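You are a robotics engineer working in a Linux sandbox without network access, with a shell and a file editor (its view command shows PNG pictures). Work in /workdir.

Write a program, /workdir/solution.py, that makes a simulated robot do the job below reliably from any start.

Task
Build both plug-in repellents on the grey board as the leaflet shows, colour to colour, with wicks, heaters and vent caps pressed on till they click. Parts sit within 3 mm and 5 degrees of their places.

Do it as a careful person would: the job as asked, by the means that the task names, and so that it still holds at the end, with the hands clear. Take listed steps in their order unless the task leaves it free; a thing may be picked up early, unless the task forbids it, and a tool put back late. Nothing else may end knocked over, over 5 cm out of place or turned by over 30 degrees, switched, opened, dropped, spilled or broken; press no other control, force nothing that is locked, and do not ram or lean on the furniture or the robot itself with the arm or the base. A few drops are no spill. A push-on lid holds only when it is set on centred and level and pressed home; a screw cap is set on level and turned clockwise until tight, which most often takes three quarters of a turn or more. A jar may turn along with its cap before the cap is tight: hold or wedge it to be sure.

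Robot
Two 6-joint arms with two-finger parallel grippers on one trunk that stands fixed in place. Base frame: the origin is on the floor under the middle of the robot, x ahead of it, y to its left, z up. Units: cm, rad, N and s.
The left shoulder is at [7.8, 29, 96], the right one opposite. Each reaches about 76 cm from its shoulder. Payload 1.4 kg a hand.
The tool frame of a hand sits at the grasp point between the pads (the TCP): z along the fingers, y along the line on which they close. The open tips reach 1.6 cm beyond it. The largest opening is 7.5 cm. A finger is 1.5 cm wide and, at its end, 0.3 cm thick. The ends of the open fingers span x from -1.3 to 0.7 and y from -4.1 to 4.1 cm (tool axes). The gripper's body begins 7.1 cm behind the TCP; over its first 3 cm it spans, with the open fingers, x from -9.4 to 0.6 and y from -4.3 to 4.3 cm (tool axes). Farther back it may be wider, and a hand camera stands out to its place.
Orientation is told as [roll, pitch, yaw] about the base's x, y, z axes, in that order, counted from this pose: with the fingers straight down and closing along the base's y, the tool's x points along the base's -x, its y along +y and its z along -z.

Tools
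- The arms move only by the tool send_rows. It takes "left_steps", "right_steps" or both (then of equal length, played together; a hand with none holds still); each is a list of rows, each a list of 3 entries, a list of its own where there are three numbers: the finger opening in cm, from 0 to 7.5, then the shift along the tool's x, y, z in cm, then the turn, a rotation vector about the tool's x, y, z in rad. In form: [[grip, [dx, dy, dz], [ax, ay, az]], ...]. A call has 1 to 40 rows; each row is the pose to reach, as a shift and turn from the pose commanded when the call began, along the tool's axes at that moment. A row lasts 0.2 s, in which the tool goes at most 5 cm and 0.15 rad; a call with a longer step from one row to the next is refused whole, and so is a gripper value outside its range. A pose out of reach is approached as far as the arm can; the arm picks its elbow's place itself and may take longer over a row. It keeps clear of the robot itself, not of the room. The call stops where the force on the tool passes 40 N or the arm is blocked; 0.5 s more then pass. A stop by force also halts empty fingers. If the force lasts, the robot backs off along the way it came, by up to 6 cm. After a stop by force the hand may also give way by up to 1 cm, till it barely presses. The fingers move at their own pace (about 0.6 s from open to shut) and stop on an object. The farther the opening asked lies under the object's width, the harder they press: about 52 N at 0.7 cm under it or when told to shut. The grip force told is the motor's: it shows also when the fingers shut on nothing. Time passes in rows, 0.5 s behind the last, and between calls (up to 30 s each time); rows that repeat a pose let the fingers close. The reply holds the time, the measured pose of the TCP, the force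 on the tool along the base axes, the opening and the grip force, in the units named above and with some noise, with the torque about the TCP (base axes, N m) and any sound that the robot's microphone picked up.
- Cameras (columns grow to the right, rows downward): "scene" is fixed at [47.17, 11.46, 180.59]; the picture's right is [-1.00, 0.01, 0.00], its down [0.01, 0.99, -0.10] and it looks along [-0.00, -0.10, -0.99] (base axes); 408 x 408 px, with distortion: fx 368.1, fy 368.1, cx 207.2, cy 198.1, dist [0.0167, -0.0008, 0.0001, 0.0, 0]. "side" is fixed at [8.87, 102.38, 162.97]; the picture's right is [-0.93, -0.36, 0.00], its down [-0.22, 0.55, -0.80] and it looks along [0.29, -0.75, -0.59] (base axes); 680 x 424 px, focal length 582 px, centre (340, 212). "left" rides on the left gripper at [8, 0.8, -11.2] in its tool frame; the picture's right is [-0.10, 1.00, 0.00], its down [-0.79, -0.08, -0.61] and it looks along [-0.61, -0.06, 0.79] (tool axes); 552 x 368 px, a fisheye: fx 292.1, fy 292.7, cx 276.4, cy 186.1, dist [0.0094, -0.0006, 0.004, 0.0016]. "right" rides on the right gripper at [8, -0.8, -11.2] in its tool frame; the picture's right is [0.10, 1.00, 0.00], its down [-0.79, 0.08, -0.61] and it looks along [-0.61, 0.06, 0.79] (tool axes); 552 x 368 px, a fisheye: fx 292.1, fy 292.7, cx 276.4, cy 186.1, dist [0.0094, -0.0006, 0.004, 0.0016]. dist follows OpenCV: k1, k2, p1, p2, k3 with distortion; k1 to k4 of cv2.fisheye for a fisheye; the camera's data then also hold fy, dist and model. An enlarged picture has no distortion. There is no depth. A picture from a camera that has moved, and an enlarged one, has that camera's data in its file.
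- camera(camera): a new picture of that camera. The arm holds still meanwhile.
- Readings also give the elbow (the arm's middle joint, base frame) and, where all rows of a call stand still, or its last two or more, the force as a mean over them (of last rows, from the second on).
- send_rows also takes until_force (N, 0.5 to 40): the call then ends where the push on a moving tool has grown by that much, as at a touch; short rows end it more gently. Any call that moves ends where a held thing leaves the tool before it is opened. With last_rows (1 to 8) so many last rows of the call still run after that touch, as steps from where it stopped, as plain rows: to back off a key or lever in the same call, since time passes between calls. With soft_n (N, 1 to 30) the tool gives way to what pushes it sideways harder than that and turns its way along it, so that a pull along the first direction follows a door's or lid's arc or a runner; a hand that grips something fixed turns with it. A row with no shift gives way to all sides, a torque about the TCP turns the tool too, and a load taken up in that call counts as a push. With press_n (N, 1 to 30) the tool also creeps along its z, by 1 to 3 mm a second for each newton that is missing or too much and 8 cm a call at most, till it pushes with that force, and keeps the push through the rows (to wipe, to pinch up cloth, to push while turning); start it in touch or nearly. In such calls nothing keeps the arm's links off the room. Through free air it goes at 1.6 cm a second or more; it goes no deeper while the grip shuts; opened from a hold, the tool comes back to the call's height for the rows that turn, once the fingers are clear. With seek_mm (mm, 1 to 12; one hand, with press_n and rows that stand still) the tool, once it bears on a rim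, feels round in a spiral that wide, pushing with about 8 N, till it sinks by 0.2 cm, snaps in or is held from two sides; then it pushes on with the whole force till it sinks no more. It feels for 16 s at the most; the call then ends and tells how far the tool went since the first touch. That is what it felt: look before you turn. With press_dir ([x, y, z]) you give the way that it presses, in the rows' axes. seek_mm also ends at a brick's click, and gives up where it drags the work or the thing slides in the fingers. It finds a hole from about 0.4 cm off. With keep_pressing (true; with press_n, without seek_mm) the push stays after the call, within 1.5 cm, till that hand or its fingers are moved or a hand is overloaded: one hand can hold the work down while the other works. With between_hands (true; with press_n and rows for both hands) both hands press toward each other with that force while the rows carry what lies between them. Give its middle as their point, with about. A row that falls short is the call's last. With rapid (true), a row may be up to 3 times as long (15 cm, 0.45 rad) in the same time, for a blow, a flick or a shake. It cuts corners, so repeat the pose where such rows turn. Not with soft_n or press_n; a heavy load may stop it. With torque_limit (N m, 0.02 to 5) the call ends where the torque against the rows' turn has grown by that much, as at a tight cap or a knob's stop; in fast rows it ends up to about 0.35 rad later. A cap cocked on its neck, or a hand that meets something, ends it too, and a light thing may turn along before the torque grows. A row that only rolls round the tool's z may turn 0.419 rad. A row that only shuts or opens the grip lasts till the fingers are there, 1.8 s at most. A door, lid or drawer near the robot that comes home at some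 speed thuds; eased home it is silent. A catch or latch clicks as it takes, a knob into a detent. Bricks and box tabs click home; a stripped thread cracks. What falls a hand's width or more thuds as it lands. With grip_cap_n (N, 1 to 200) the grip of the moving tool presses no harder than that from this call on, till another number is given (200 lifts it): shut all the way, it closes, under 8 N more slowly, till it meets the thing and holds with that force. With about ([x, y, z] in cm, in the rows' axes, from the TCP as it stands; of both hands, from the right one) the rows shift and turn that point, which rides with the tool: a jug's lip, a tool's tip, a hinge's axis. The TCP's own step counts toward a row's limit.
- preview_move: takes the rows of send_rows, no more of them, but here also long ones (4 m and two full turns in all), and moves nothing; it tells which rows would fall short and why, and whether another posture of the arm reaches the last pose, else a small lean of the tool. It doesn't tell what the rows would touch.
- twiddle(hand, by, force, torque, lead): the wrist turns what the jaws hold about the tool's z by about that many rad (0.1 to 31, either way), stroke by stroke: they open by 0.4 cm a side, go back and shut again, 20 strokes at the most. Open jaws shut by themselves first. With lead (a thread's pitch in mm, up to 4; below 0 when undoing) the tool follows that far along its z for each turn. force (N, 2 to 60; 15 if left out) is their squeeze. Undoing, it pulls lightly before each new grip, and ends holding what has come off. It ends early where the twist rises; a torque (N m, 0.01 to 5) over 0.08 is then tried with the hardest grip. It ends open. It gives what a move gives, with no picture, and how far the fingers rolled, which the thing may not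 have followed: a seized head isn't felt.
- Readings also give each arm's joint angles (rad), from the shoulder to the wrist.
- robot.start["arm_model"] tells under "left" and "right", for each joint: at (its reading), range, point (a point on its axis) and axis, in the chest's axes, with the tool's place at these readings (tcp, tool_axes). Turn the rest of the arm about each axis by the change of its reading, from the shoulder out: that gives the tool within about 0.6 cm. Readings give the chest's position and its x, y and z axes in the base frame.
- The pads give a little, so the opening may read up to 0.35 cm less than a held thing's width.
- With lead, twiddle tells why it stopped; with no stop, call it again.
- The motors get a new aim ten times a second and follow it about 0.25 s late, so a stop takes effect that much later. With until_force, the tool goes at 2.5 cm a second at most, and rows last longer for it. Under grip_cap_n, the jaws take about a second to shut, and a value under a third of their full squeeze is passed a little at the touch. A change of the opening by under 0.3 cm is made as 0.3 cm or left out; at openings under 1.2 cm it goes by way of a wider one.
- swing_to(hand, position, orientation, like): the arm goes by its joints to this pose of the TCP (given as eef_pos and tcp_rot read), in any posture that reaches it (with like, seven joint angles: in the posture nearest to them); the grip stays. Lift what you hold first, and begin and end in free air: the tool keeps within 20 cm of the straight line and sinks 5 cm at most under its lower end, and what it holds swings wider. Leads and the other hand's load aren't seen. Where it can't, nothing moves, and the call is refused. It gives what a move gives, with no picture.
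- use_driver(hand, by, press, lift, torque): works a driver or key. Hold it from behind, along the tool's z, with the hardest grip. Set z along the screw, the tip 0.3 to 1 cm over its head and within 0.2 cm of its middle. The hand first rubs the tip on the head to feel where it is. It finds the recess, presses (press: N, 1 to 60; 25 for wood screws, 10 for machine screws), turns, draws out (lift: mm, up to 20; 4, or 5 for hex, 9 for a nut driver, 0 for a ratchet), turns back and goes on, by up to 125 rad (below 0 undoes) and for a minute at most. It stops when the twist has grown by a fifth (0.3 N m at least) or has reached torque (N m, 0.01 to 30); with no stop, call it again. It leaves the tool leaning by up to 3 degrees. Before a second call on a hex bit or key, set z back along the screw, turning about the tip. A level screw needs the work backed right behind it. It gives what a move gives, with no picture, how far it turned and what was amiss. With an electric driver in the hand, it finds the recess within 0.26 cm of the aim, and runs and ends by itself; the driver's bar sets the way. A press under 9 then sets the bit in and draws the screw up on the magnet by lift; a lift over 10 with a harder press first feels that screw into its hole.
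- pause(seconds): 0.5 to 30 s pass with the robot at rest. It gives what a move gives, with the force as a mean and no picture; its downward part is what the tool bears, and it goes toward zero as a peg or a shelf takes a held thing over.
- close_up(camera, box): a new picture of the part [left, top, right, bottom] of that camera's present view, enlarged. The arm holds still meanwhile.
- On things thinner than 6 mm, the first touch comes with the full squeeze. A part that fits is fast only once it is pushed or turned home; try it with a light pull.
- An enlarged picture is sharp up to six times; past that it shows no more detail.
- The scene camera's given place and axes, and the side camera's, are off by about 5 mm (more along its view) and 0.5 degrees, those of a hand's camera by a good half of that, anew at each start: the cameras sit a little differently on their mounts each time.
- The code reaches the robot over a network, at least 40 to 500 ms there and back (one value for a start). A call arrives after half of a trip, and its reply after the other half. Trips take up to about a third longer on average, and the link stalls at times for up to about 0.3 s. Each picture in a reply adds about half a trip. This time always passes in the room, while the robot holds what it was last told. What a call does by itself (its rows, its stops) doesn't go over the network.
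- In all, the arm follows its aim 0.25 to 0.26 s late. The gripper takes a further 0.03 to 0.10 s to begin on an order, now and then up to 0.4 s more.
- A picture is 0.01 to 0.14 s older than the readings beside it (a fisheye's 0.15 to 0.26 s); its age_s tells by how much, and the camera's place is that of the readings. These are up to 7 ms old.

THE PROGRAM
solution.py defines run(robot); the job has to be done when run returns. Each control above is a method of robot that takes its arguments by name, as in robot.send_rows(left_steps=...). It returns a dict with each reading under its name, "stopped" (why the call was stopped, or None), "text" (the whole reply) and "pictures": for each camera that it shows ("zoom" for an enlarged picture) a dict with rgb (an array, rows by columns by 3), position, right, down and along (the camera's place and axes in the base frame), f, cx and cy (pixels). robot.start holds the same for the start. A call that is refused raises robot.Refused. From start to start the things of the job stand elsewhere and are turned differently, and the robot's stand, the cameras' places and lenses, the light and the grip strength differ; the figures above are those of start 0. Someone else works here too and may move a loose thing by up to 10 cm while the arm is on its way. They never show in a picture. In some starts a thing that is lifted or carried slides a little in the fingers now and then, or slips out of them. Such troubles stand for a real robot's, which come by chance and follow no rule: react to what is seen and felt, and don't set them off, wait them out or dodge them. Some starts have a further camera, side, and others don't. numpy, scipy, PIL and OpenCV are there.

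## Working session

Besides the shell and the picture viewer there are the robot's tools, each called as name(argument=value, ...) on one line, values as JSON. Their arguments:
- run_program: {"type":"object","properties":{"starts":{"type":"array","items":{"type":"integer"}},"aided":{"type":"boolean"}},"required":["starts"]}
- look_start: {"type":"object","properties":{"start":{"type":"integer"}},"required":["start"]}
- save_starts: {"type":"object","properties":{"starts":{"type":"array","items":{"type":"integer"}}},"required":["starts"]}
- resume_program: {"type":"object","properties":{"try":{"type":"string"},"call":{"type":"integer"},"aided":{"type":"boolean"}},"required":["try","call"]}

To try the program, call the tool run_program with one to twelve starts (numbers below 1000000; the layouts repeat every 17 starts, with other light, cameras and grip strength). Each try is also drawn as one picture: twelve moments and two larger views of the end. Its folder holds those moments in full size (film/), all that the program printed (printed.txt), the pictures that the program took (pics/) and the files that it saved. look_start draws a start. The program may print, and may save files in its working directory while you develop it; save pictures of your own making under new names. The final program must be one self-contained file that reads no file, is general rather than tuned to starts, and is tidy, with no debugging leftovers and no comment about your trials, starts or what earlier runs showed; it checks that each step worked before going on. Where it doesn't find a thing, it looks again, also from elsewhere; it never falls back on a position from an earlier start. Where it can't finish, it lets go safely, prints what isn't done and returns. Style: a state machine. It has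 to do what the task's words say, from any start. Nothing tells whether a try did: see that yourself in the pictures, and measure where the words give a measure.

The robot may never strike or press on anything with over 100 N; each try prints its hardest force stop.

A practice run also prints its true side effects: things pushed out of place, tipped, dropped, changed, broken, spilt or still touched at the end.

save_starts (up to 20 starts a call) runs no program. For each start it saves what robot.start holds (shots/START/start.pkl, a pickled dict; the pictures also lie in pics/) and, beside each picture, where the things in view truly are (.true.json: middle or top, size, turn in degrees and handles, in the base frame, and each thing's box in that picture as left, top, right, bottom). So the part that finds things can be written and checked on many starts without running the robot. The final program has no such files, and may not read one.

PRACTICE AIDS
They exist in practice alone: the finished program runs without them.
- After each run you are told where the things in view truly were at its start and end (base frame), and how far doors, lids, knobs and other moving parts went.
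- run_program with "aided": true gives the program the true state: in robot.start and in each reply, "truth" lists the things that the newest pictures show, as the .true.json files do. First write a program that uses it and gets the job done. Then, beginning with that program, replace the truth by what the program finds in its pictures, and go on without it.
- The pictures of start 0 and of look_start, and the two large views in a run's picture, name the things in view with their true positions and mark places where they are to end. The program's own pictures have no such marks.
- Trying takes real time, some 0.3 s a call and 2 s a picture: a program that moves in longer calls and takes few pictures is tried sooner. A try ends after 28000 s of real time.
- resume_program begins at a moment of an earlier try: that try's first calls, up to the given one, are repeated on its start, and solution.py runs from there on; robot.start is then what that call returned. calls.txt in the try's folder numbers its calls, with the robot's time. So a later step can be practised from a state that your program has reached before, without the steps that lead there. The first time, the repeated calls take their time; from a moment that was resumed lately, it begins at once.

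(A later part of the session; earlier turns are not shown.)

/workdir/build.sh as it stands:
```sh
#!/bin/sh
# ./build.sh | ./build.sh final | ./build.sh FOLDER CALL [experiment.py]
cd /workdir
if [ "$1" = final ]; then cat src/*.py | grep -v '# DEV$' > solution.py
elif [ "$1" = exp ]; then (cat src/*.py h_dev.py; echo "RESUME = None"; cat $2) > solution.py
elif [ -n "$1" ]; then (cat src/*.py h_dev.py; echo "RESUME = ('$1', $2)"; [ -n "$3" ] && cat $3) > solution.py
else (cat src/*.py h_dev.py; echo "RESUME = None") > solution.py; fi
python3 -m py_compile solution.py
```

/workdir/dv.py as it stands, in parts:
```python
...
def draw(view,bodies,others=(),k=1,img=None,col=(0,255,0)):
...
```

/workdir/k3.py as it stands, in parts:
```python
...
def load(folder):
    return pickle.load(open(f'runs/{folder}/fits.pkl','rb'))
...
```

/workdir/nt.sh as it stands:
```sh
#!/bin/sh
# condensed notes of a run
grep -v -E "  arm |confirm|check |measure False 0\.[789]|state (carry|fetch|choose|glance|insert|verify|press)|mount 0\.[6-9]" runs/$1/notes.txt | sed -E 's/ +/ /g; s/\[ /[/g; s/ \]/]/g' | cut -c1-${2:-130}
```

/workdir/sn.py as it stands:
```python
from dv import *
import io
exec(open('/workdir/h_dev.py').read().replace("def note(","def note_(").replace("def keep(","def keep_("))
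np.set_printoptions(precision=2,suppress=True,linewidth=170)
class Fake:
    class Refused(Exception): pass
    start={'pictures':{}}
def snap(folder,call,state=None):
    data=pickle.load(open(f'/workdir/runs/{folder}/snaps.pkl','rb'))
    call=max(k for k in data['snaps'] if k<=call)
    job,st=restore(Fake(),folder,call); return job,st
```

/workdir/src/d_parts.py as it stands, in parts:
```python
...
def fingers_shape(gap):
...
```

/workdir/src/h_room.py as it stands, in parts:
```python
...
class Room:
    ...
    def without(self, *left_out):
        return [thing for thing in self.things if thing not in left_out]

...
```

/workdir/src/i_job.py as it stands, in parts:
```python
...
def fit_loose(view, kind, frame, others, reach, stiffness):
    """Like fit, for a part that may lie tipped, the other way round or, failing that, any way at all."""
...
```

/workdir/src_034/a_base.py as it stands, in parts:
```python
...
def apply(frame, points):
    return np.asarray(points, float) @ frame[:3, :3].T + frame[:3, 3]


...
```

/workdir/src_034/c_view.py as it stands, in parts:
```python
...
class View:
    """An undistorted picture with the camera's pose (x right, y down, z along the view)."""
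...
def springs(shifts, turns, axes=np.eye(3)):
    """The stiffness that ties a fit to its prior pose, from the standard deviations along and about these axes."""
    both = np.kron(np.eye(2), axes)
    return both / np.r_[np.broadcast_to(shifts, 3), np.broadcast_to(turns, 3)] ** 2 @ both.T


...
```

```bash
cd /workdir && cat src/c_view.py src/e_find.py; cat h_dev.py; cat y2.py
```

```text
# ---------------------------------------------------------------- fitting shapes to pictures

TABLE_Z = 74.0


class View:
    """An undistorted picture with the camera's pose (x right, y down, z along the view)."""

    def __init__(self, picture, camera=None):
        axes = np.array([picture["right"], picture["down"], picture["along"]], float).T
        self.camera = pose(picture["position"], Rotation.from_matrix(axes).as_matrix()) if camera is None else camera
        self.f = float(picture["f"])
        self.centre = np.array([picture["cx"], picture["cy"]], float) - 0.5
        self.rgb = np.asarray(picture["rgb"], np.float32)
        self.size = np.array(self.rgb.shape[1::-1])
        self.blurred = {}

    def smooth(self, sigma):
        sigma = round(sigma, 1)
        if sigma not in self.blurred:
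            self.blurred[sigma] = cv2.GaussianBlur(self.rgb, (0, 0), sigma)
        return self.blurred[sigma]

    def project(self, points):
        local = apply(inv(self.camera), points)
        return local[..., :2] / np.maximum(local[..., 2:], 0.1) * self.f + self.centre

    def rays(self, pixels):
        flat = (np.asarray(pixels, float) - self.centre) / self.f
        return unit(np.concatenate([flat, np.ones_like(flat[..., :1])], -1)) @ self.camera[:3, :3].T

    def on_level(self, pixels, height):
        rays = self.rays(pixels)
        return self.camera[:3, 3] + rays * (height - self.camera[2, 3]) / np.minimum(rays[..., 2:], -1e-3)

    def inside(self, pixels, margin=2):
        return ((pixels >= margin) & (pixels <= self.size - 1 - margin)).all(-1)

    def cast(self, bodies, pixels):
        """What a list of (shape, pose) shows at these pixels: depth, paint, normal."""
        eye, rays = self.camera[:3, 3], self.rays(pixels)
        depth, paint = np.full(len(rays), np.inf), np.full(len(rays), PAINT["table"])
        normal = np.tile(Z, (len(rays), 1))
        for shape, frame in bodies:
            d, p, n = shape.cast(apply(inv(frame), eye), rays @ frame[:3, :3])
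            hit = d < depth
            depth[hit], paint[hit], normal[hit] = d[hit], p[hit], n[hit] @ frame[:3, :3].T
        return depth, paint, normal

    def faces(self, bodies, pixels):
        """The height and the paint of what the bodies show at these pixels."""
        depth, paint = (row.reshape(pixels.shape[:-1]) for row in self.cast(bodies, pixels.reshape(-1, 2))[:2])
        return self.camera[2, 3] + depth * np.minimum(self.rays(pixels)[..., 2], -1e-3), paint


def sample(image, pixels):
    pixels = pixels.astype(np.float32)
    return cv2.remap(image, pixels[..., 0], pixels[..., 1], cv2.INTER_LINEAR, borderMode=cv2.BORDER_REPLICATE)


class Edges:
    """The visible edge samples of a posed shape, with the change of colour to expect across each."""

    def __init__(self, view, shape, frame, others=(), gap=1.2):
        eye = view.camera[:3, 3]
        rows = shape.outline(apply(inv(frame), eye))
        points = apply(frame, rows[:, :3])
        pixels = view.project(points)
        index = np.flatnonzero((rows[:, 6] > 0) & view.inside(pixels, 3))
        points, pixels = points[index], pixels[index]
        across = unit(view.project(points + 0.01 * rows[index, 3:6] @ frame[:3, :3].T) - pixels)[:, ::-1] * [1, -1]
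        sides = np.r_[pixels - gap * across, pixels + gap * across]
        depth, paint, normal = view.cast([(shape, frame), *others], sides)
        depth, paint, normal = depth.reshape(2, -1), paint.reshape(2, -1), normal.reshape(2, -1, 3)
        distance = np.linalg.norm(points - eye, axis=1)
        slack = 0.12 + np.sqrt(5 * gap * distance / view.f)
        free = view.cast([(shape, frame), *others], pixels)[0] > distance - 0.08
        seen = free & (np.abs(depth.min(0) - distance) < slack)
        step = (paint[0] != paint[1]) | ((normal[0] * normal[1]).sum(1) < 0.8)
        shade = 0.22 * np.clip(normal[..., 2] - 1, -2.0, 0)
        change = TONES[paint[1]] - TONES[paint[0]] + (shade[1] - shade[0])[:, None]
        keep = seen & step
        self.index, self.local = index[keep], rows[index[keep], :3]
        self.pixels, self.across, self.change = pixels[keep], across[keep], change[keep]
        self.plain = (paint[0] == paint[1])[keep]
        self.vague = (paint == PAINT["unknown"]).any(0)[keep]
        self.trust = rows[index[keep], 6] * np.where(self.plain, 0.6, 1.0)

    def __len__(self):
        return len(self.index)

    def agreement(self, change):
        """How well (0..1) changes of log colour, one row of them per sample, fit the expected ones."""
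        light, wanted = change.mean(-1), self.change.mean(-1)[:, None]
        hue, wanted_hue = change - light[..., None], (self.change - wanted)[:, None]
        size = np.linalg.norm(wanted_hue, axis=-1)
        along = (hue * wanted_hue).sum(-1) / np.maximum(size, 1e-6) ** 2
        stray = np.linalg.norm(hue - np.clip(along, 0, 1.4)[..., None] * wanted_hue, axis=-1)
        by_hue = np.clip(along / 0.5, -1, 1) * np.minimum(size / 0.2, 1)
        signed = np.clip(light * np.sign(wanted) / np.maximum(0.45 * np.abs(wanted), 0.1), -1, 1)
        sure = np.clip(np.abs(wanted) / 0.5, 0, 1)
        by_light = sure * signed + (1 - sure) * np.minimum(np.abs(light) / 0.15, 0.8)
        share = np.minimum(size / 0.3, 0.85)
        fit = np.clip(share * by_hue + (1 - share) * by_light, 0, 1)
        fit /= 1 + (stray / (0.12 + 0.15 * self.plain[:, None] + 0.3 * size + 0.15 * np.abs(light))) ** 4
        return np.where(self.vague[:, None], np.minimum(np.linalg.norm(change, axis=-1) / 0.4, 0.6), fit)


def slide(view, shape, frame, others, reach, grain):
    """Slides the outline over the picture by up to reach (cm); gives the best score and pose.

    grain (cm) is the step of the search, and about as much as the outline may be wrong in shape."""
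    edges = Edges(view, shape, frame, others)
    if len(edges) < 12:
        return 0.0, frame
    middle = apply(frame, edges.local.mean(0))
    scale = view.f / apply(inv(view.camera), middle)[2]
    step = max(grain * scale, 1.0)
    count = int(np.ceil(reach * scale / step))
    shifts = step * np.stack(np.meshgrid(*[np.arange(-count, count + 1)] * 2), -1).reshape(-1, 2)
    shifts = shifts[np.linalg.norm(shifts, axis=1) <= (count + 0.5) * step]
    image = np.log(view.smooth(0.5 * step) + 8.0)
    spots, side = edges.pixels[:, None] + shifts, step * edges.across[:, None]
    fit = edges.agreement(sample(image, spots + side) - sample(image, spots - side)) * view.inside(spots)
    scores = edges.trust @ fit / edges.trust.sum()
    best = (scores - 0.04 * (shifts ** 2).sum(1) / (reach * scale) ** 2).argmax()
    before, after = view.rays(view.project(middle) + [[0, 0], shifts[best]])
    swing = pose(view.camera[:3, 3]) @ spin(np.cross(before, after)) @ pose(-view.camera[:3, 3])
    return scores[best], swing @ frame


def find_edges(view, edges, reach):
    """For each sample, the offset (px) across the edge to the likeliest picture edge, and its likelihood."""
    step = max(reach / 10.0, 0.5)
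    half = max(int(round(1.6 / step)), 1)
    offsets = step * np.arange(-int(reach / step) - half - 1, int(reach / step) + half + 2)
    along = edges.across[:, None, ::-1] * [1, -1]
    spots = edges.pixels[:, None] + offsets[:, None] * edges.across[:, None]
    image = view.smooth(max(0.7, 0.6 * step))
    profile = sum(sample(image, spots + k * along) for k in (-1.5, 0, 1.5)) / 3
    slope = np.linalg.norm(profile[:, 2:] - profile[:, :-2], axis=-1)
    slope = slope[:, half - 1:slope.shape[1] - half + 1]
    logs = np.log(profile + 8.0)
    fit = edges.agreement(logs[:, 2 * half:] - logs[:, :-2 * half])[:, 1:-1]
    left, middle, right = slope[:, :-2], slope[:, 1:-1], slope[:, 2:]
    offsets = offsets[half + 1:-half - 1]
    fit = fit * ((middle >= left) & (middle > right)) * view.inside(spots[:, half + 1:-half - 1])
    rows = np.arange(len(fit))
    best = (fit * middle ** 0.3 * np.exp(-0.7 * (offsets / reach) ** 2)).argmax(1)
    left, middle, right = left[rows, best], middle[rows, best], right[rows, best]
    fine = 0.5 * (left - right) / np.minimum(left - 2 * middle + right, -1e-6)
    return offsets[best] + step * np.clip(fine, -1, 1), fit[rows, best]


def nudged(frame, twist, pivot):
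    return pose(pivot + twist[:3]) @ spin(twist[3:]) @ pose(-pivot) @ frame


def springs(shifts, turns, axes=np.eye(3)):
    """The stiffness that ties a fit to its prior pose, from the standard deviations along and about these axes."""
    both = np.kron(np.eye(2), axes)
    return both / np.r_[np.broadcast_to(shifts, 3), np.broadcast_to(turns, 3)] ** 2 @ both.T


def refine(view, shape, frame, others, prior, stiffness, reaches):
    """Fits the pose to the picture's edges. Gives the share of the outline that fits, and the pose."""
    share = 0.0
    for reach in reaches:
        edges = Edges(view, shape, frame, others)
        if len(edges) < 12:
            return 0.0, frame
        middle = edges.local.mean(0)
        scale = view.f / apply(inv(view.camera) @ frame, middle)[2]
        reach = max(reach * scale, 2.0)
        offsets, fit = find_edges(view, edges, reach)
        targets = edges.pixels + offsets[:, None] * edges.across
        noise = max(0.12 * reach, 0.5)
        for width in (4.0, 2.5, 1.5, 1.5):
            points, pivot = apply(frame, edges.local), apply(frame, middle)
            local = apply(inv(view.camera), points)
            slope = np.c_[edges.across, -(edges.across * local[:, :2]).sum(1) / local[:, 2]] * view.f / local[:, 2:]
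            slope = slope @ view.camera[:3, :3].T
            jacobian = np.c_[slope, np.cross(points - pivot, slope)]
            error = ((targets - view.project(points)) * edges.across).sum(1)
            weight = edges.trust * fit / (1 + (error / (width * noise)) ** 2) ** 2 / (3 * noise) ** 2
            back = np.r_[apply(prior, middle) - pivot, turn_of(prior @ inv(frame))]
            twist = np.linalg.solve(jacobian.T * weight @ jacobian + stiffness,
                                    jacobian.T @ (weight * error) + stiffness @ back)
            frame = nudged(frame, twist, pivot)
        share = np.average(np.minimum(fit / 0.6, 1) * (np.abs(error) < 1.2 + 0.012 * scale), weights=edges.trust)
    return share, frame


# ---------------------------------------------------------------- finding things by their colours

# Per paint, against the table's colour: log red/green, log blue/green, their spread, and the range of log brightness.
HUES = {"table": (0.0, 0.0, 0.045, -0.9, 0.5), "white": (0.15, 0.055, 0.055, -0.3, 1.0),
        "plate": (0.08, 0.12, 0.045, -1.3, -0.15), "grey": (0.08, 0.12, 0.06, -1.5, -0.05),
        "black": (0.05, 0.03, 0.15, -4.0, -0.75), "orange": (0.62, -0.47, 0.075, -1.8, 0.3),
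        "blue": (-0.27, 0.41, 0.08, -1.8, 0.1), "amber": (0.3, -0.4, 0.06, -1.2, 0.3),
        "wood": (0.33, -0.25, 0.05, -1.1, 0.3), "ink": (0.15, 0.05, 0.4, -4.0, -0.45)}
WORK_AREA = np.array([[17.0, -48.0], [88.0, 64.0]])


def grid(xs, ys):
    return np.stack(np.meshgrid(xs, ys), -1)


def on_table(points):
    return np.concatenate([points, np.full_like(points[..., :1], TABLE_Z, float)], -1)


def is_spinless(kind, frame):
    return kind.turned and abs(frame[2, 2]) > 0.9


def floor_of(kind, frame):
    """The level that a thing stands on; a heater's pins may hang lower."""
    return max(apply(frame, np.maximum(kind.cloud, [-np.inf, -np.inf, 0]))[:, 2].min(), TABLE_Z)


def turned_about(frame, point, angle):
    """The pose turned about the vertical through a point of its own."""
    return nudged(frame, np.r_[0, 0, 0, 0, 0, angle], apply(frame, point))


def table_tone(view, tone):
    """The commonest of the greenest tones in the work area."""
    pixels = view.project(on_table(grid(*[np.arange(low, high) for low, high in WORK_AREA.T]))).reshape(-1, 2)
    pixels = pixels[view.inside(pixels)].astype(int)
    tone = cv2.blur(tone, (3, 3))
    some = tone[pixels[:, 1], pixels[:, 0]] if len(pixels) > 100 else tone[::3, ::3].reshape(-1, 3)
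    some = some[some[:, 2] >= np.percentile(some[:, 2], 90) - 1.3]
    table = np.median(some[np.argsort(some[:, 0] + some[:, 1])[:len(some) // 4]], axis=0)
    for _ in range(3):
        distance = np.linalg.norm((some - table)[:, :2], axis=1)
        table = np.median(some[distance < distance.min() + 0.04], axis=0)
    return table


class Paints:
    """How well (0..1) each pixel of a view fits each paint. The green of the table sets the white balance."""

    def __init__(self, view, table=None):
        self.view, self.maps = view, {}
        logs = np.log(view.smooth(0.5) + 8.0)
        tone = np.stack([logs[..., 0] - logs[..., 1], logs[..., 2] - logs[..., 1], logs.mean(-1)], -1)
        self.table = table = table_tone(view, tone) if table is None else table
        tone, neutral = np.float32(tone - table), np.float32(HUES["white"][:2])
        for name, (red, blue, spread, dark, light) in HUES.items():
            wanted, hue = np.float32([red, blue]) - neutral, tone[..., :2] - neutral
            if np.linalg.norm(wanted) > 0.25:
                wanted = np.clip(hue @ wanted / (wanted @ wanted), 0.75, 1.6)[..., None] * wanted
            beyond = np.maximum(np.maximum(dark - tone[..., 2], tone[..., 2] - light), 0)
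            misfit = ((hue - wanted) ** 2).sum(-1) / (1.5 * spread) ** 2 + (beyond / 0.2) ** 2
            self.maps[name] = 1 / (1 + misfit ** 2)

    def bare(self, spots, radius):
        """Whether the table shows, and nothing else, within radius of each spot."""
        offsets = grid(*[np.linspace(-radius, radius, 9)] * 2).reshape(-1, 2)
        pixels = self.view.project(on_table(spots[:, None] + offsets[np.linalg.norm(offsets, axis=1) <= radius]))
        return ((sample(self.maps["table"], pixels) > 0.3) & self.view.inside(pixels)).mean(1) > 0.96

    def table_heading(self, guess):
        """The heading, near the guess, that is square to the table's longest straight edge."""
        spots = grid(np.arange(0, 100, 0.5), np.arange(-60, 70, 0.5))
        pixels = self.view.project(on_table(spots))
        table = cv2.medianBlur(np.uint8(sample(self.maps["table"], pixels) > 0.4), 5)
        edge = spots[(table > cv2.erode(table, None)) & self.view.inside(pixels, 5)]

        def straightness(angle):
            return (np.bincount(np.int32(edge @ [math.cos(angle), math.sin(angle)] + 200)) ** 3).sum()

        return max(guess + np.radians(np.arange(-8, 8, 0.5)), key=straightness)

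    def patch(self, kind, frame, reach, known):
        """The paints on a grid of pixels about a pose. Known things count as table, and hide what they stand over."""
        view, middle = self.view, apply(frame, kind.middle)
        scale = view.f / max(apply(inv(view.camera), middle)[2], 5.0)
        cell = max(kind.radius / 16, 1 / scale)
        edge = int(reach / cell) + 1
        count = int(kind.radius / cell) + 4 + edge
        pixels = view.project(middle) + cell * scale * grid(*[np.arange(-count, count + 1)] * 2)
        near = [thing.body for thing in known if np.linalg.norm(view.project(thing.middle) - pixels[count, count])
                < 1.5 * scale * (count * cell + thing.kind.radius)]
        heights, paint = view.faces(near, pixels)
        hidden = (heights > floor_of(kind, frame) + 0.4) | ~view.inside(pixels, 0)
        spread = cell * scale / 4 * np.array([[1, 1], [1, -1], [-1, 1], [-1, -1]])
        maps = {PAINT[name]: np.float32(np.where(hidden, 0.1, sum(sample(image, pixels + d) for d in spread) / 4))
                for name, image in self.maps.items()}
        for name in (*SIDES, "amber"):
            maps[PAINT[name]][paint == PAINT[name]] = 0.1
        maps[PAINT["table"]][np.isfinite(heights)] = 0.8
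        return pixels, maps, edge

    def match(self, kind, frames, reach, known=()):
        """The best score (0..1) and pose for a thing within reach (cm) of any of these poses, which share a place."""
        view, best, kernel = self.view, (0.0, frames[0]), np.ones((3, 3), np.uint8)
        pixels, maps, edge = self.patch(kind, frames[0], reach, known)
        inner = pixels[edge:-edge, edge:-edge]
        for frame in frames:
            depth, paint, _ = view.cast([(kind.shape, frame)], inner.reshape(-1, 2))
            paint, body = paint.reshape(inner.shape[:2]), np.uint8(np.isfinite(depth)).reshape(inner.shape[:2])
            ring = cv2.dilate(body, kernel, iterations=3) - cv2.dilate(body, kernel)
            masks = {index: np.float32(ring if index == PAINT["table"] else paint == index)
                     for index in set(paint.ravel()) & set(maps)}
            weights = {index: mask.sum() ** 0.5 for index, mask in masks.items() if mask.any()}
            if len(weights) < 2:
                continue
            logs = sum(weight * np.log(0.03 + cv2.matchTemplate(maps[index], masks[index], cv2.TM_CCORR) / weight ** 2)
                       for index, weight in weights.items())
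            row, column = np.unravel_index(logs.argmax(), logs.shape)
            score = math.exp(logs[row, column] / sum(weights.values()))
            if score > best[0]:
                middle = apply(frame, kind.middle)
                moved = view.project(middle) + pixels[row, column] - pixels[edge, edge]
                best = score, shifted(frame, view.on_level(moved, middle[2]) - middle)
            if best[0] < 0.12:
                break
        return best

    def polish(self, kind, frame, reach, known=()):
        """The best match near a pose, which may also turn about the vertical."""
        for step in (0.1, 0.1, 0.035):
            turns = [0] if is_spinless(kind, frame) else [0, -step, step]
            score, frame = self.match(kind, [turned_about(frame, kind.middle, a) for a in turns], reach, known)
        return score, frame

    def match_rest(self, kind, rest, foot, reach, known):
        """The best match for a thing that has this rest, turned any way, near a place."""
        angles = [0] if is_spinless(kind, rest) else range(-165, -14, 15) if kind is LEAFLET else range(0, 360, 15)
        return self.match(kind, [pose(foot) @ spin(Z * math.radians(angle)) @ rest for angle in angles], reach, known)

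    def search(self, kind, rests, known, level=TABLE_Z):
        """Likely poses, as (score, pose), for a thing of this kind anywhere at a level. The best comes first."""
        view, cell, picked = self.view, max(5.0, 0.6 * kind.radius), []
        span = 2 * int(kind.radius * view.f / (view.camera[2, 3] - level) / 1.5) + 1
        seeds = self.maps[kind.paints[0]] > 0.6
        for name in kind.paints + ("table",) * (level == TABLE_Z):
            seeds &= cv2.dilate(cv2.blur(self.maps[name], (2, 2)), np.ones((span, span), np.uint8)) > 0.55
        pixels = np.argwhere(seeds)[:, ::-1].astype(float)
        pixels = pixels[::len(pixels) // 6000 + 1]
        pixels = pixels[view.faces([thing.body for thing in known], pixels)[0] < level + 0.4]
        spots = view.on_level(pixels, level + apply(rests[0], kind.middle)[2])[:, :2]
        spots = spots[((spots > WORK_AREA[0]) & (spots < WORK_AREA[1])).all(1)]
        found = [self.match_rest(kind, rest, (*spot, level), 0.75 * cell, known)
                 for spot in cell * np.unique(np.round(spots / cell), axis=0) for rest in rests]
        for score, frame in ranked(found)[:10]:
            if all(np.linalg.norm(apply(frame, kind.middle) - apply(other, kind.middle)) > 0.6 * kind.radius
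                   for _, other in picked):
                picked.append(self.polish(kind, frame, 0.15 * kind.radius + 0.5, known))
        return [(score, frame) for score, frame in ranked(picked)
                if all(thing.distance(apply(frame, kind.cloud)).min() > -1.2 for thing in known)]


import pickle, time, os, io
np.set_printoptions(precision=2, suppress=True, linewidth=200)
T0 = time.time()
DEV = dict(n=0, calls=0, clock=0.0, fits=[], job=None, snaps={}, rec=None)
KINDS = [BOARD, BLOCK, LEAFLET, BOTTLE, WICK, ROBOT, *HEATER.values(), *CAP.values(), WALL]
class Pk(pickle.Pickler):
    def persistent_id(s, o):
        if isinstance(o, Rec): return 'robot'
        if DEV['rec'] and o is DEV['rec'].Refused: return 'refused'
        if isinstance(o, type) and globals().get(o.__name__) is o and o.__module__.startswith(('<', '__main')): return ('cls', o.__name__)
        if isinstance(o, Kind) and any(o is k for k in KINDS): return KINDS.index(o)
        if isinstance(o, dict) and 'rgb' in o and DEV['rec']:
            for k, v in DEV['rec'].start['pictures'].items():
                if v is o: return ('pic', k)
class Upk(pickle.Unpickler):
    def persistent_load(s, i): return DEV['rec'] if i == 'robot' else DEV['rec'].Refused if i == 'refused' else (globals()[i[1]] if i[0] == 'cls' else dict(DEV['lens'][i[1]])) if isinstance(i, tuple) else KINDS[i]
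    def find_class(s, m, n): return globals()[n] if n in globals() and m not in ('numpy', 'builtins', 'collections') and not m.startswith('numpy') else super().find_class(m, n)
def note(*a):
    line = f"[{DEV['calls']} {DEV['clock']:.0f}s {time.time() - T0:.0f}] " + " ".join(str(x) for x in a)
    open('notes.txt', 'a').write(line + "\n")
    if a[0] == 'state' and DEV['job'] is not None:
        b = io.BytesIO()
        try: Pk(b).dump(DEV['job']); DEV['snaps'][DEV['calls']] = (a[1], b.getvalue())
        except Exception as e: print('snap failed', e)
def keep(view, bodies, others, tag):
    im = np.ascontiguousarray(view.rgb.clip(0, 255).astype(np.uint8))
    DEV['n'] += 1; job = DEV['job']
    DEV['fits'].append(dict(n=DEV['n'], tag=tag, jpg=cv2.imencode('.png', im)[1], camera=view.camera.copy(), f=view.f, centre=view.centre, frame=bodies[0][1],
        things=[(t.kind.name, t.kind.paints, t.pose.copy()) for t in job.room.things[1:]], tool=job.arm.tool, gap=job.arm.opening, part=job.room.things.index(job.part)-1 if job.part in job.room.things else None))
    for s, T in bodies:
        e = Edges(view, s, T, others)
        if not len(e): continue
        o, f = find_edges(view, e, 3)
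        for p, oo, ff in zip(e.pixels, o, f):
            cv2.circle(im, tuple((p * 16).astype(int)), 16, (0, 255, 0) if (abs(oo) < 1.5 and ff > 0.3) else (255, 0, 0), -1, cv2.LINE_AA, 4)
    cv2.imwrite(f"fit{DEV['calls']:03d}_{DEV['n']:03d}_{tag}.jpg", im[..., ::-1])
class Rec:
    def __init__(s, r): s.r = r; s.start = r.start; s.Refused = r.Refused
    def __getattr__(s, n):
        def f(**k):
            o = getattr(s.r, n)(**k)
            DEV['calls'] += 1
            DEV['clock'] = o.get('clock', DEV['clock'])
            if n not in ('camera', 'close_up', 'preview_move'):
                for h in HANDS:
                    if h + '_steps' in k or n == 'pause':
                        rows = k.get(h + '_steps', [[0, [0] * 3, [0] * 3]])
                        extra = {a: b for a, b in o.items() if not a.startswith(('left_', 'right_', 'chest', 'left joints', 'right joints')) and a not in ('text', 'clock', 'pictures') and b is not None}
                        open('log.txt', 'a').write(f"[{DEV['calls']} {DEV['clock']:.1f}] {h[0]} n{len(rows)} g{rows[-1][0]:.1f} {np.array(rows[-1][1])} {np.array(rows[-1][2])} { {a: np.round(b, 2).tolist() for a, b in k.items() if 'steps' not in a} } -> "
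                            f"{np.array(o[h + '_eef_pos'])} q{np.array(o[h + '_joint angles'])} F{np.array(o.get(h + '_mean force', o[h + '_wrist_force']))} gap {o[h + '_finger_gap']} {o[h + '_grip_force']} {extra}\n")
            if o.get('heard'): note('  HEARD', o['heard'])
            return o
        return f
def restore(robot, folder, call):
    rec = DEV['rec'] = Rec(robot)
    data = pickle.load(open(f'/workdir/runs/{folder}/snaps.pkl', 'rb')); DEV['lens'] = data['lens']
    state, blob = data['snaps'][call]; DEV['calls'] = call
    DEV['job'] = Upk(io.BytesIO(blob)).load()
    return DEV['job'], state
def run(robot):
    try:
        if RESUME:
            job, state = restore(robot, *RESUME)
            if 'experiment' in globals(): experiment(job, state)
            else: job.run(getattr(job, state))
        else:
            DEV['rec'] = Rec(robot); DEV['lens'] = robot.start['pictures']
            job = DEV['job'] = Job(DEV['rec'])
            if 'experiment' in globals(): experiment(job, None)
            else: job.run(job.survey)
    finally:
        pickle.dump(DEV['fits'], open('fits.pkl', 'wb')); pickle.dump(dict(snaps=DEV['snaps'], lens=DEV.get('lens')), open('snaps.pkl', 'wb'))
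from sn import *
job,st=snap('035_start2017',223); room=job.room
h=room.all(HEATER['blue'])[0]; kind=h.kind; G=kind.grips; arms=job.arms
def d(g):
    A=g.tool[:3,:3]; return f"w{g.width} z{A[:,2].round(2)} y{A[:,1].round(1)} p{g.tool[:3,3].round(1)}"
c,_=rate_grips(room.things,arms,kind,h.pose,G)
for a,i in zip(*np.where(np.isfinite(c))): print('start',a,i,c[a,i].round(1),d(G[i]))
others=room.without(h); seat=job.seat('heater','blue')
g,_=rate_grips(others,arms,kind,seat,G,4.5,True); print('goal',np.isfinite(g).sum(1),g.min(1))
rests=room.rests(h); print(len(rests),room.free_spots(h))
t0=time.time()
T=np.array([rate_grips(others,arms,kind,r,G,checked=False)[0] for r,_ in rests]); print(time.time()-t0)
up=np.array([r[2,2]>0.7 for r,_ in rests])
s=np.isfinite(c)[None]&np.isfinite(T); print('rests reachable from start',s.any((1,2))[up].sum(),s.any((1,2))[~up].sum())
s=np.isfinite(g)[None]&np.isfinite(T); print('rests leading to goal',s.any((1,2))[up].sum(),s.any((1,2))[~up].sum())
print('grips on standing',[(d(G[i])) for i in np.flatnonzero(np.isfinite(T[~up]).any((0,1)))][::8])
```

```bash
cd /workdir && ./nt.sh 035_start2018 170 | sed -n 1,200p | grep -n -i -E "trouble|sight|choose|confirm" | sed -n 14,60p; ls runs/035_start2018 | head -70 | tr '\n' ' '
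```

```text
40:[66 109s 375] choose ('bottle', 'blue') [52.9 -9.28 76.72] [None] None
43:[70 135s 433] sight block False 0.79 [1.59 0.39 0.69] [1.11 -3.52 -3.] [0.02 -0.06 1.]
44:[72 137s 439] sight block False 0.96 [0.01 0.17 -0.] [0.19 -0.06 0.06] [0. -0. 1.]
49:[83 152s 506] choose ('bottle', 'blue') [52.9 -9.28 76.72] [15.5] ('right', 3.5, False)
50:[85 164s 530] sight bottle False 0.98 [-0.19 0.23 0.97] [0.82 -0.34 0.02] [0.02 -0.01 -1.]
57:[95 182s 604] choose ('bottle', 'blue') [37.42 -12.59 75.77] [4.7] ('left', 1.55, True)
58:[98 194s 631] sight bottle False 0.92 [0.14 0.03 0.11] [0.05 -0.03 2.03] [1. 0. 0.]
61:[104 206s 674] TROUBLE the bottle slipped in the fingers
63:[107 208s 681] sight board False 0.83 [-0.3 0.01 -0.25] [0.23 0.58 0.28] [-0. -0.01 1.]
75:[108 208s 693] TROUBLE the bottle does not sit on its place
78:[115 222s 740] choose ('bottle', 'blue') [51.59 -0.84 77.7] [10.1] ('right', 3.5, False)
79:[117 236s 769] sight bottle True 0.3 [0.88 1.36 0.52] [58.34 45.1 -164.15] [0.96 -0. 0.29]
80:[117 236s 769] TROUBLE the bottle is not where it was
83:[136 250s 903] choose ('bottle', 'blue') [51.58 -0.84 77.7] [11.2] ('right', 3.5, False)
84:[138 280s 939] sight bottle True 0.34 [0.7 1.13 1.09] [-55.69 -44. 163.23] [0.96 -0.01 0.27]
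85:[138 280s 939] TROUBLE the bottle is not where it was
88:[156 294s 1069] choose ('bottle', 'blue') [51.54 -0.77 77.7] [11.7] ('right', 3.5, False)
89:[158 324s 1105] sight bottle True 0.33 [1.6 1.69 -0.28] [-54.63 -43.52 162.76] [0.97 -0.01 0.26]
90:[158 324s 1105] TROUBLE the bottle is not where it was
calls.txt film film.png fit017_001_bottle.jpg fit019_002_bottle.jpg fit025_003_board.jpg fit025_004_bottle.jpg fit027_005_board.jpg fit027_006_bottle.jpg fit031_007_board.jpg fit031_008_bottle.jpg fit034_009_bottle.jpg fit042_010_board.jpg fit042_011_bottle.jpg fit042_012_bottle.jpg fit042_013_bottle.jpg fit042_014_bottle.jpg fit042_015_bottle.jpg fit043_016_bottle.jpg fit043_017_bottle.jpg fit043_018_bottle.jpg fit043_019_bottle.jpg fit043_020_bottle.jpg fit066_021_bottle.jpg fit066_022_bottle.jpg fit066_023_bottle.jpg fit066_024_bottle.jpg fit066_025_bottle.jpg fit066_026_bottle.jpg fit066_027_bottle.jpg fit066_028_bottle.jpg fit066_029_bottle.jpg fit066_030_bottle.jpg fit066_031_bottle.jpg fit066_032_bottle.jpg fit066_033_bottle.jpg fit066_034_bottle.jpg fit066_035_bottle.jpg fit066_036_bottle.jpg fit066_037_bottle.jpg fit066_038_bottle.jpg fit066_039_bottle.jpg fit066_040_bottle.jpg fit070_041_block.jpg fit072_042_block.jpg fit085_043_bottle.jpg fit091_044_bottle.jpg fit098_045_bottle.jpg fit107_046_board.jpg fit107_047_bottle.jpg fit107_048_bottle.jpg fit107_049_bottle.jpg fit107_050_bottle.jpg fit107_051_bottle.jpg fit107_052_bottle.jpg fit107_053_bottle.jpg fit107_054_bottle.jpg fit108_055_bottle.jpg fit108_056_bottle.jpg fit108_057_bottle.jpg fit108_058_bottle.jpg fit108_059_bottle.jpg fit108_060_bottle.jpg fit108_061_bottle.jpg fit108_062_bottle.jpg fit117_063_bottle.jpg fit117_064_bottle.jpg fit117_065_bottle.jpg fit117_066_bottle.jpg fit117_067_bottle.jpg 
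```

```bash
cd /workdir && (nohup python3 p9.py heater 4 > o1.txt 2>&1 &); cat p1.py | head -40
```

```text
from lay import *
ARMS=[Limb(h) for h in HANDS]
def polar(hand, tool):
    x, y, _ = tool[:3, 3] - BASE[hand]
    bank, pitch, heading = Rotation.from_matrix(tool[:3, :3] @ np.diag([-1.0, 1.0, -1.0])).as_euler("xyz")
    bearing = math.atan2(y, x)
    return np.array([bearing, math.hypot(x, y), tool[2, 3], math.remainder(heading - bearing, 2 * np.pi), -pitch, bank])
def desc(arm,T):
    p=polar(arm.hand,T); q,m=arm.joints(T); return f"r{p[1]:.0f} h{np.degrees(p[3]):.0f} t{np.degrees(p[4]):.0f} b{np.degrees(p[5]):.0f} m{m:.2f}"
if __name__=='__main__':
  only=os.environ.get('ONLY')
  for s in [int(a) for a in sys.argv[1:]]:
    room=layout(s); board=room.all(BOARD)[0]; print('layout',s)
    for name,kinds in STEPS.items():
        done=[]
        for n in range(2):
            seats={c:board.pose@pose((SIDES[c],RING_Y,SEATS[name].height)) for c in SIDES if c not in done}
            opts=[(plan_move(room.things,ARMS,p,seats[c],room.rests(p)),p,c) for c in seats for p in room.all(kinds[c]) if p not in done]
            opts=[(m.cost if m else 1e3,m,p,c) for m,p,c in opts]
            _,m,part,colour=min(opts,key=lambda o:1.01*o[0]+min([k for k,_,p,c in opts if p is not o[2] and c!=o[3]],default=0))
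            done+=[part,colour]; seat=seats[colour]
            line=f'  {name} {colour[0]}:'; cost=m.cost if m else 99
            for k in range(4):
                t0=time.time(); m=plan_move(room.things,ARMS,part,seat,room.rests(part))
                if m is None or m.awkwardness>8 and k==0:
                    line+=f' NONE r{min(np.linalg.norm((part.middle-b)[:2]) for b in BASE.values()):.0f}'; cost=99
                    d=plan_drag(room.things,ARMS,part,room.overhang)
                    if d is None and m is None: break
                    if d is None or m and d.cost>m.awkwardness: continue
                    line+=f' drag c{d.cost:.1f} {d.moved[0].kind.name} {desc(d.arm,d.tool)} q{d.arm.joints(d.tool)[0].round(2)} {d.shift.round(1)} {time.time()-t0:.0f}s'
                    for t in d.moved: t.pose=shifted(t.pose,d.shift)
                    continue
                a,b=m.start@m.grip.tool,m.goal@m.grip.tool
                w=plan_way([t for t in room.things if t is not part],m.arm,m.arm.joints(shifted(a,Z*HOVER))[0],m.arm.joints(shifted(b,Z*(SEATS[name].clear if m.seated else HOVER)))[0],(m.grip.width,)*2,apply(inv(m.grip.tool),part.kind.cloud))
                line+=f' [{m.arm.hand[0]} c{m.cost:.1f} w{m.grip.width} {desc(m.arm,a)} > {desc(m.arm,b)} way {"NONE" if w is None else len(way_through(m.arm.hand,w))}]'
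                if w is None: cost=99
                part.pose=m.goal
                if m.seated: break
            part.pose=seat
            if name!='bottle':
```

```bash
cd /workdir && cat > y3.py <<'E'
from sn import *
folder='035_start2018'
fits=pickle.load(open(f'runs/{folder}/fits.pkl','rb'))
job,st=snap(folder,115)
def view_of(f):
    v=View(dict(right=X,down=Y,along=Z,position=0*Z,f=f['f'],cx=f['centre'][0]+.5,cy=f['centre'][1]+.5,rgb=cv2.imdecode(f['jpg'],1)),f['camera']); return v
f=[f for f in fits if f['n']==63][0]; v=view_of(f)
part=job.part; others=[(fingers_shape(round(f['gap'],2)),f['tool'])]+[t.body for t in job.room.without(part) if np.linalg.norm(t.middle-f['tool'][:3,3])<32]
t0=time.time(); share,seen=fit_loose(v,part.kind,part.pose,others,3.5,springs(1.5,0.06)); print(share,seen,time.time()-t0, apply(seen,part.kind.middle)-part.middle)
cv2.imwrite('m.png',draw(v,[(part.kind.shape,seen)],others)[...,::-1])
E
python3 y3.py
```

```text
0.8505721487454648 [[-0.04  0.5  -0.87 53.43]
 [ 0.01 -0.87 -0.5   0.76]
 [-1.   -0.03  0.03 78.72]
 [ 0.    0.    0.    1.  ]] 19.32025980949402 [-0.5   0.26  1.09]
```

View /workdir/m.png

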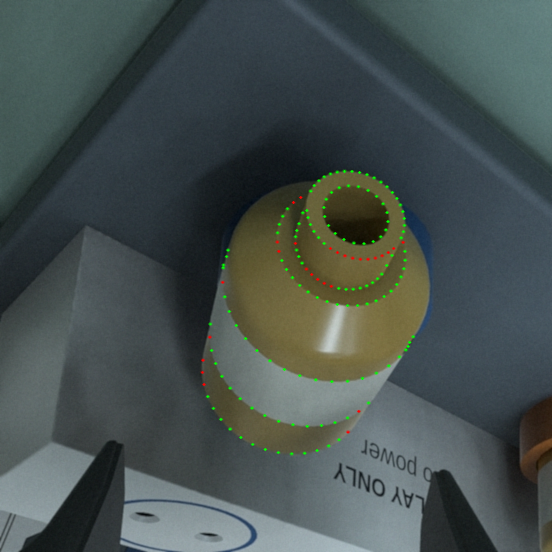

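```bash
cd /workdir && sleep 560; cat o1.txt
```

```text
2 b nogrip rest 4 [50. -9.] r48 [(0.2, 'board'), (0.8, 'block')] grab inf None 0s
2 b nogrip rest 3 [48. -9.] r47 [(0.1, 'board'), (2.1, 'leaflet')] grab inf None 0s
3 o nogrip rest 4 [56. 18.] r52 [(0.4, 'block'), (0.7, 'board')] grab inf None 0s
4 b nogrip rest 4 [46. -7.] r46 [(0.3, 'board'), (1.7, 'block')] grab inf None 0s
5 o nogrip rest 4 [35. 15.] r32 [(0.4, 'block'), (0.7, 'board')] grab inf None 0s
6 o nogrip rest 4 [61. 28.] r55 [(0.6, 'board'), (0.9, 'block')] grab inf None 0s
7 o nogrip rest 3 [65. 24.] r60 [(0.8, 'block'), (1.1, 'leaflet')] grab inf None 0s
15 o nogrip rest 4 [48. 18.] r43 [(0.4, 'board'), (0.9, 'block')] grab inf None 0s
16 b nogrip rest 3 [64.  3.] r64 [(0.1, 'block'), (2.2, 'leaflet')] grab inf None 0s
[('nogrip', 9), ('nogrip+drag', 14), ('noroute+drag', 1), ('ok', 41), ('rest0 ok', 14), ('rest2 bad', 10), ('rest2 ok', 11), ('rest3 bad', 7), ('rest3 ok', 8), ('rest4 bad', 10), ('rest4 ok', 8), ('tight+drag', 3)]
```

```bash
cd /workdir && ./build.sh
```

```text
(no output)
```

run_program(starts=[2017,2018])

```text
start 2017: the program ran to its end; ended at 1037 s after 343 calls; force stops 1, the hardest at 40 N; side effects: none; picture: runs/036_start2017/film.png
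truly, at the start (base frame, cm): repellent board middle [49.8, 13.5, 77.2], turned 117.0 degrees; refill bottle middle [71.1, 29.4, 76.7], turned -127.0 degrees; refill bottle middle [47.0, -23.2, 76.7], turned -6.0 degrees; wick plug middle [77.5, 21.1, 75.1], turned 134.0 degrees; orange heater middle [69.7, 17.3, 79.7], turned -141.0 degrees; orange vent cap middle [72.3, 39.1, 74.8], turned -130.0 degrees; wick plug middle [26.9, 3.2, 75.1], turned 131.0 degrees; blue heater middle [38.5, -3.1, 79.7], turned -126.0 degrees; blue vent cap middle [30.2, -11.2, 74.8], turned 94.0 degrees; parts block middle [35.9, -1.3, 76.3], turned -126.0 degrees; pink gift box lid flap middle [10.0, -31.5, 74.1], turned to 0.0 degrees (shut 90.0, open 0.0)
truly, at the end (base frame, cm): repellent board middle [49.8, 13.5, 77.2], turned 117.0 degrees; refill bottle middle [54.2, 9.4, 77.9], turned -176.0 degrees; refill bottle middle [49.1, 19.3, 77.9], turned -3.0 degrees; wick plug middle [83.8, 17.7, 75.0], turned -121.0 degrees; orange heater middle [66.3, 17.6, 79.7], turned -140.0 degrees; orange vent cap middle [72.3, 39.1, 74.8], turned -130.0 degrees; wick plug middle [49.1, 19.3, 79.4], turned 138.0 degrees; blue heater middle [38.5, -3.1, 79.7], turned -126.0 degrees; blue vent cap middle [30.2, -11.2, 74.8], turned 94.0 degrees; leaflet middle [11.4, -65.1, 87.3], turned -135.0 degrees; pink gift box right back ear middle [5.1, -52.3, 74.1], turned to 0.0 degrees (shut 90.0, open 0.0); pink gift box right lid wing middle [11.2, -44.8, 74.1], turned to 0.0 degrees (shut 90.0, open 0.0); pink gift box back wall middle [-2.9, -44.3, 74.1], turned to -0.0 degrees (shut 90.0, open 0.0); pink gift box lid middle [3.7, -37.7, 74.1], turned to 0.0 degrees (shut 90.0, open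 0.0); pink gift box right side middle [-1.8, -59.2, 74.1], turned to 0.0 degrees (shut 90.0, open 0.0); pink gift box middle [-9.8, -51.2, 74.1], turned -45.0 degrees
truly, parts that move: pink gift box lid flap turns from 90 (shut) to 0 (open) degrees: 0 at the start, 0 to 0 on the way, 0 at the end; pink gift box right lid wing turns from 90 (shut) to 0 (open) degrees: 0 at the start, 0 to 0 on the way, 0 at the end; pink gift box right side turns from 90 (shut) to 0 (open) degrees: 0 at the start, 0 to 0 on the way, 0 at the end; pink gift box front wall turns from 90 (shut) to 0 (open) degrees: -0 at the start, -0 to -0 on the way, -0 at the end; pink gift box right back ear turns from 90 (shut) to 0 (open) degrees: 0 at the start, 0 to 0 on the way, 0 at the end; pink gift box back wall turns from 90 (shut) to 0 (open) degrees: -0 at the start, -0 to -0 on the way, -0 at the end; pink gift box lid turns from 90 (shut) to 0 (open) degrees: 0 at the start, 0 to 0 on the way, 0 at the end; pink gift box left side turns from 90 (shut) to 0 (open) degrees: 0 at the start, 0 to 0 on the way, 0 at the end
Trouble: the wick is not where it was
Trouble: the wick is not where it was
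Trouble: the wick is out of reach
Trouble: the wick is out of reach
Trouble: the wick is out of reach
Trouble: the wick is out of reach
Trouble: the wick is not where it was
Trouble: the wick is not where it was
Not done: orange wick, orange heater, blue heater, orange cap, blue cap

start 2018: the program ran to its end; ended at 420 s after 230 calls; force stops 1, the hardest at 40 N; side effects: none; picture: runs/036_start2018/film.png
truly, at the start (base frame, cm): repellent board middle [55.4, 6.8, 77.2], turned -85.0 degrees; refill bottle middle [57.9, 33.6, 76.7], turned 113.0 degrees; refill bottle middle [36.6, -13.5, 76.7], turned -46.0 degrees; wick plug middle [38.0, 4.9, 75.1], turned -155.0 degrees; orange heater middle [56.4, 24.2, 79.7], turned -95.0 degrees; orange vent cap middle [36.6, 34.2, 74.8], turned -58.0 degrees; wick plug middle [41.6, -5.0, 75.1], turned -20.0 degrees; blue heater middle [55.2, -14.0, 79.7], turned -88.0 degrees; blue vent cap middle [39.7, -31.0, 74.8], turned 148.0 degrees; parts block middle [52.0, -14.1, 76.3], turned -88.0 degrees; parts block middle [53.2, 24.5, 76.3], turned -95.0 degrees; pink gift box lid flap middle [49.3, -55.2, 74.1], turned to 0.0 degrees (shut 90.0, open 0.0)
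truly, at the end (base frame, cm): repellent board middle [55.4, 6.8, 77.2], turned -85.0 degrees; refill bottle middle [53.1, 12.1, 77.9], turned 128.0 degrees; refill bottle middle [54.0, 1.2, 77.9], turned 7.0 degrees; wick plug middle [53.1, 12.1, 79.4], turned -148.0 degrees; orange heater middle [55.1, 12.3, 81.4], turned -85.0 degrees; orange vent cap middle [36.6, 34.2, 74.8], turned -58.0 degrees; wick plug middle [54.0, 1.2, 79.4], turned -135.0 degrees; blue heater middle [44.9, -6.4, 76.3], turned 93.0 degrees; blue vent cap middle [39.7, -31.0, 74.8], turned 148.0 degrees
truly, parts that move: pink gift box lid flap turns from 90 (shut) to 0 (open) degrees: 0 at the start, 0 to 0 on the way, 0 at the end
Trouble: the heater slipped in the fingers
Trouble: the heater slipped in the fingers
Trouble: the heater does not sit on its place
Trouble: the right arm fell short
Trouble: the fingers don't get down to the heater
Trouble: the fingers don't get down to the heater
Trouble: the fingers don't get down to the heater
Trouble: the fingers don't get down to the heater
Not done: blue heater, orange cap, blue cap
```

```bash
cd /workdir && ./nt.sh 036_start2017 170 | grep -v -E "confirm|check|measure|  arm|mount" | sed -n 20,140p
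```

```text
[36 75s 288] sight bottle False 0.92 [-0.32 0.46 0.44] [-0.91 -0.34 0.] [0.01 -0.01 1.]
[39 81s 304] down None [0.03 -0.09 -0.12] [-0.6 0.4 -1.2]
[40 83s 314] gripped 1.47 26.4 [0.04 -0.13 0.07]
[43 90s 350] sight board False 0.87 [0.41 -0.14 -0.77] [0.81 0.72 0.21] [0.02 0. 1.]
[43 90s 350] held [-0.15 0.01 0.09] [-0.03 -0.58 0.01]
[43 90s 350] align [0.44 0.54 7.12] 0.79
[45 94s 371] sight board False 0.79 [-0.14 -0.16 0.] [0.01 0.05 -0.18] [0. 0. 1.]
[45 94s 372] held [-0.01 0. 0.02] [0.06 -0.03 -0.21]
[45 94s 372] align [-0.29 -0.45 2.02] 0.53
[47 97s 390] sight board False 0.74 [0.01 -0.02 -0.02] [0.06 0.01 -0.01] [0. 0. 1.]
[47 97s 390] held [0. 0. 0.01] [-0.03 0.17 0.08]
[47 97s 390] align [0.09 0.08 1.92] 0.12
[48 100s 405] lowered False [0.18 -0.01 0.01] [-2.2 1. 6.1]
[51 104s 424] sight board False 0.8 [0.08 0.07 0.08] [-0.12 -0.02 0.12] [-0. 0. 1.]
[51 104s 424] seated [0.01 -0.12 0.06] [0.59 -1.15 -0.] 0.12
[52 104s 445] choose ('wick', 'blue') [27.02 3.4 75.15] [11.6, None, 10.5, None] ('left', 0.7, False)
[54 127s 514] sight wick False 0.4 [-0.07 0.89 0.57] [-1.16 0.95 -1.4] [-0.94 -0.34 0.03]
[54 127s 514] TROUBLE the wick is not where it was
[54 127s 514] state recover
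[55 130s 521] state survey
[58 138s 561] choose ('wick', 'blue') [27.02 3.4 75.15] [12.6, None, 11.5, None] ('left', 0.7, False)
[60 157s 627] sight wick True 0.6 [-0.15 0.81 0.35] [-6.1 -5.16 -1.35] [-1. -0.04 0.02]
[60 157s 640] choose ('wick', 'blue') [27.02 3.4 75.15] [13.1, None, 12.1, None] ('left', 0.7, False)
[62 187s 738] sight wick False 0.68 [-0.07 -0.01 0.22] [-0.04 0.03 -0.41] [-0.94 -0.34 0.]
[64 192s 755] down None [0.02 -0.04 -0.07] [-0.3 0.3 0.1]
[66 196s 768] gripped 0.62 32.4 [0.06 0.17 0.47]
[68 202s 800] state set_down
[69 202s 804] held [-0.38 -0.02 -0.46] [0.06 2.09 -0.5]
[71 208s 831] set down [0.05 -0. 0.07] [-0.45 -0.03 0.33]
[73 212s 846] choose ('wick', 'blue') [57.05 32. 75.15] [5.6, None, 2.4, None] ('left', 2.3, True)
[75 219s 872] sight wick True 0.83 [0.27 0.15 -0.13] [2.28 -0.41 -0.62] [1. 0. -0.04]
[77 224s 886] down None [-0.12 0.05 0.1] [-0.2 -0.7 1.]
[78 226s 894] gripped 2.21 25.9 [0.07 0.21 0.21]
[81 233s 940] sight board False 0.89 [-0.79 -0.81 -0.61] [-0.1 1.37 -0.92] [0.01 0.02 1.]
[82 233s 948] held [-0.08 0.04 -0.07] [-0.55 1.47 -1.77]
[82 233s 949] support 0.7 [0.06 -0.03 0.]
[82 233s 949] align [0.65 -0.97 7.16] 1.28
[84 238s 970] sight board False 0.92 [-0.08 -0.19 -0.06] [0.02 -0.01 -0.17] [0. -0. 1.]
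[85 238s 977] held [-0. -0. 0.] [0.01 -0.06 0.04]
[85 238s 977] support 0.66 [-0.01 -0. 0.]
[85 238s 977] align [0.09 -0.04 5.45] 0.16
[86 243s 1000] lowered False [-0. -0.07 0.99] [-2.1 -0.4 0.9]
[89 246s 1016] sight board False 0.87 [0.03 0.1 0.11] [-0.01 -0.06 0.11] [-0. -0. 1.]
[89 246s 1016] seated [0.03 0.26 0.57] [6.09 1.19 -0.] 0.51
[91 254s 1043] sight board False 0.84 [0.39 0.2 0.17] [-0.11 -1.01 0.36] [-0.01 -0.01 1.]
[91 254s 1043] seated [0.06 0.23 0.7] [5.77 1.35 0.] 0.5
[95 265s 1084] touch [-0.02 0.01 -0.01] [0.59 0.17 2.64]
[96 267s 1097] HEARD snap
[96 267s 1097] push 19 [-0.47 0.93 21.13] [48.86 19.92 82.46] True
[97 269s 1107] eased [-0.03 0.02 -0.12] [0.8 0. 7.]
[99 271s 1121] sight board False 0.85 [0.05 0.03 0.05] [-0.06 -0.04 0.13] [-0. 0. 1.]
[99 271s 1121] seated [-0.01 -0.03 -0.] [-0.14 -0.14 -0.] 0.03
[100 271s 1126] choose ('wick', 'orange') [77.2 21.95 75.15] [None] None
[100 271s 1126] state make_room
[100 271s 1127] drag shove left 17.4 [67.51 20.47 76.35] [-3.49 0.29 -0.]
[102 276s 1143] sight block False 1.0 [0.26 -0.38 -0.13] [-0.24 -0.09 0.24] [-0. -0. 1.]
[104 281s 1156] down None [0.04 0.02 -0.03] [-2.4 -0.3 0.2]
[106 285s 1192] shoved [-3.28 0.24 -0.03] [2.2 0.5 0.] 5.98 None
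[107 287s 1201] shoved [-3.43 0.33 -0.03] [-0.7 -0.6 -1.9] 5.98 None
[109 290s 1212] state survey
[113 296s 1261] choose ('wick', 'orange') [77.2 21.95 75.15] [31.8] ('left', 0.7, False)
[113 296s 1261] state make_room
[115 330s 1357] sight wick False 0.19 [1.06 1.26 1.7] [-0.61 -0.65 0.05] [-0.98 0.17 0.02]
[115 330s 1357] TROUBLE the wick is not where it was
[115 330s 1357] state recover
[116 334s 1367] state survey
[119 340s 1395] choose ('wick', 'orange') [83.44 18.61 75.15] [None] None
[119 340s 1395] state inspect
[119 340s 1395] state make_room
[119 340s 1395] TROUBLE the wick is out of reach
[119 340s 1395] state recover
[119 340s 1395] state survey
[121 340s 1414] choose ('wick', 'orange') [83.51 18.58 75.05] [None] None
[121 340s 1414] state inspect
[121 340s 1414] state make_room
[121 340s 1414] TROUBLE the wick is out of reach
[121 340s 1414] state recover
[121 340s 1414] state survey
[123 340s 1433] choose ('wick', 'orange') [83.51 18.58 75.05] [None] None
[123 340s 1433] state inspect
[123 340s 1434] state make_room
[123 340s 1434] TROUBLE the wick is out of reach
[123 340s 1434] state recover
[123 340s 1434] state survey
[140 340s 1597] choose ('wick', 'orange') [83.51 18.58 75.05] [None] None
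[140 340s 1597] state inspect
[140 340s 1598] state make_room
[140 340s 1598] TROUBLE the wick is out of reach
[140 340s 1598] state recover
[140 340s 1598] state survey
[184 340s 2057] choose ('wick', 'orange') [51.6 -9.05 75.05] [4.9] ('left', 0.7, True)
[186 531s 2097] sight wick True 0.31 [0.24 -0.13 2.16] [6.89 -69.46 -165.18] [0.92 0.33 -0.2]
[186 531s 2097] TROUBLE the wick is not where it was
[186 531s 2097] state recover
[187 547s 2136] state survey
[233 554s 2591] state look_around
[264 686s 2922] choose ('wick', 'orange') [58.35 -0.35 75.13] [12.4] ('right', 1.3, False)
[268 797s 3004] sight wick True 0.29 [1.71 -2.24 1.28] [88.72 -96.41 -35.21] [-0.68 0.02 0.73]
[268 797s 3004] TROUBLE the wick is not where it was
[268 797s 3004] state recover
[269 814s 3041] state survey
[312 821s 3450] state look_around
[342 949s 3745] state finish
```

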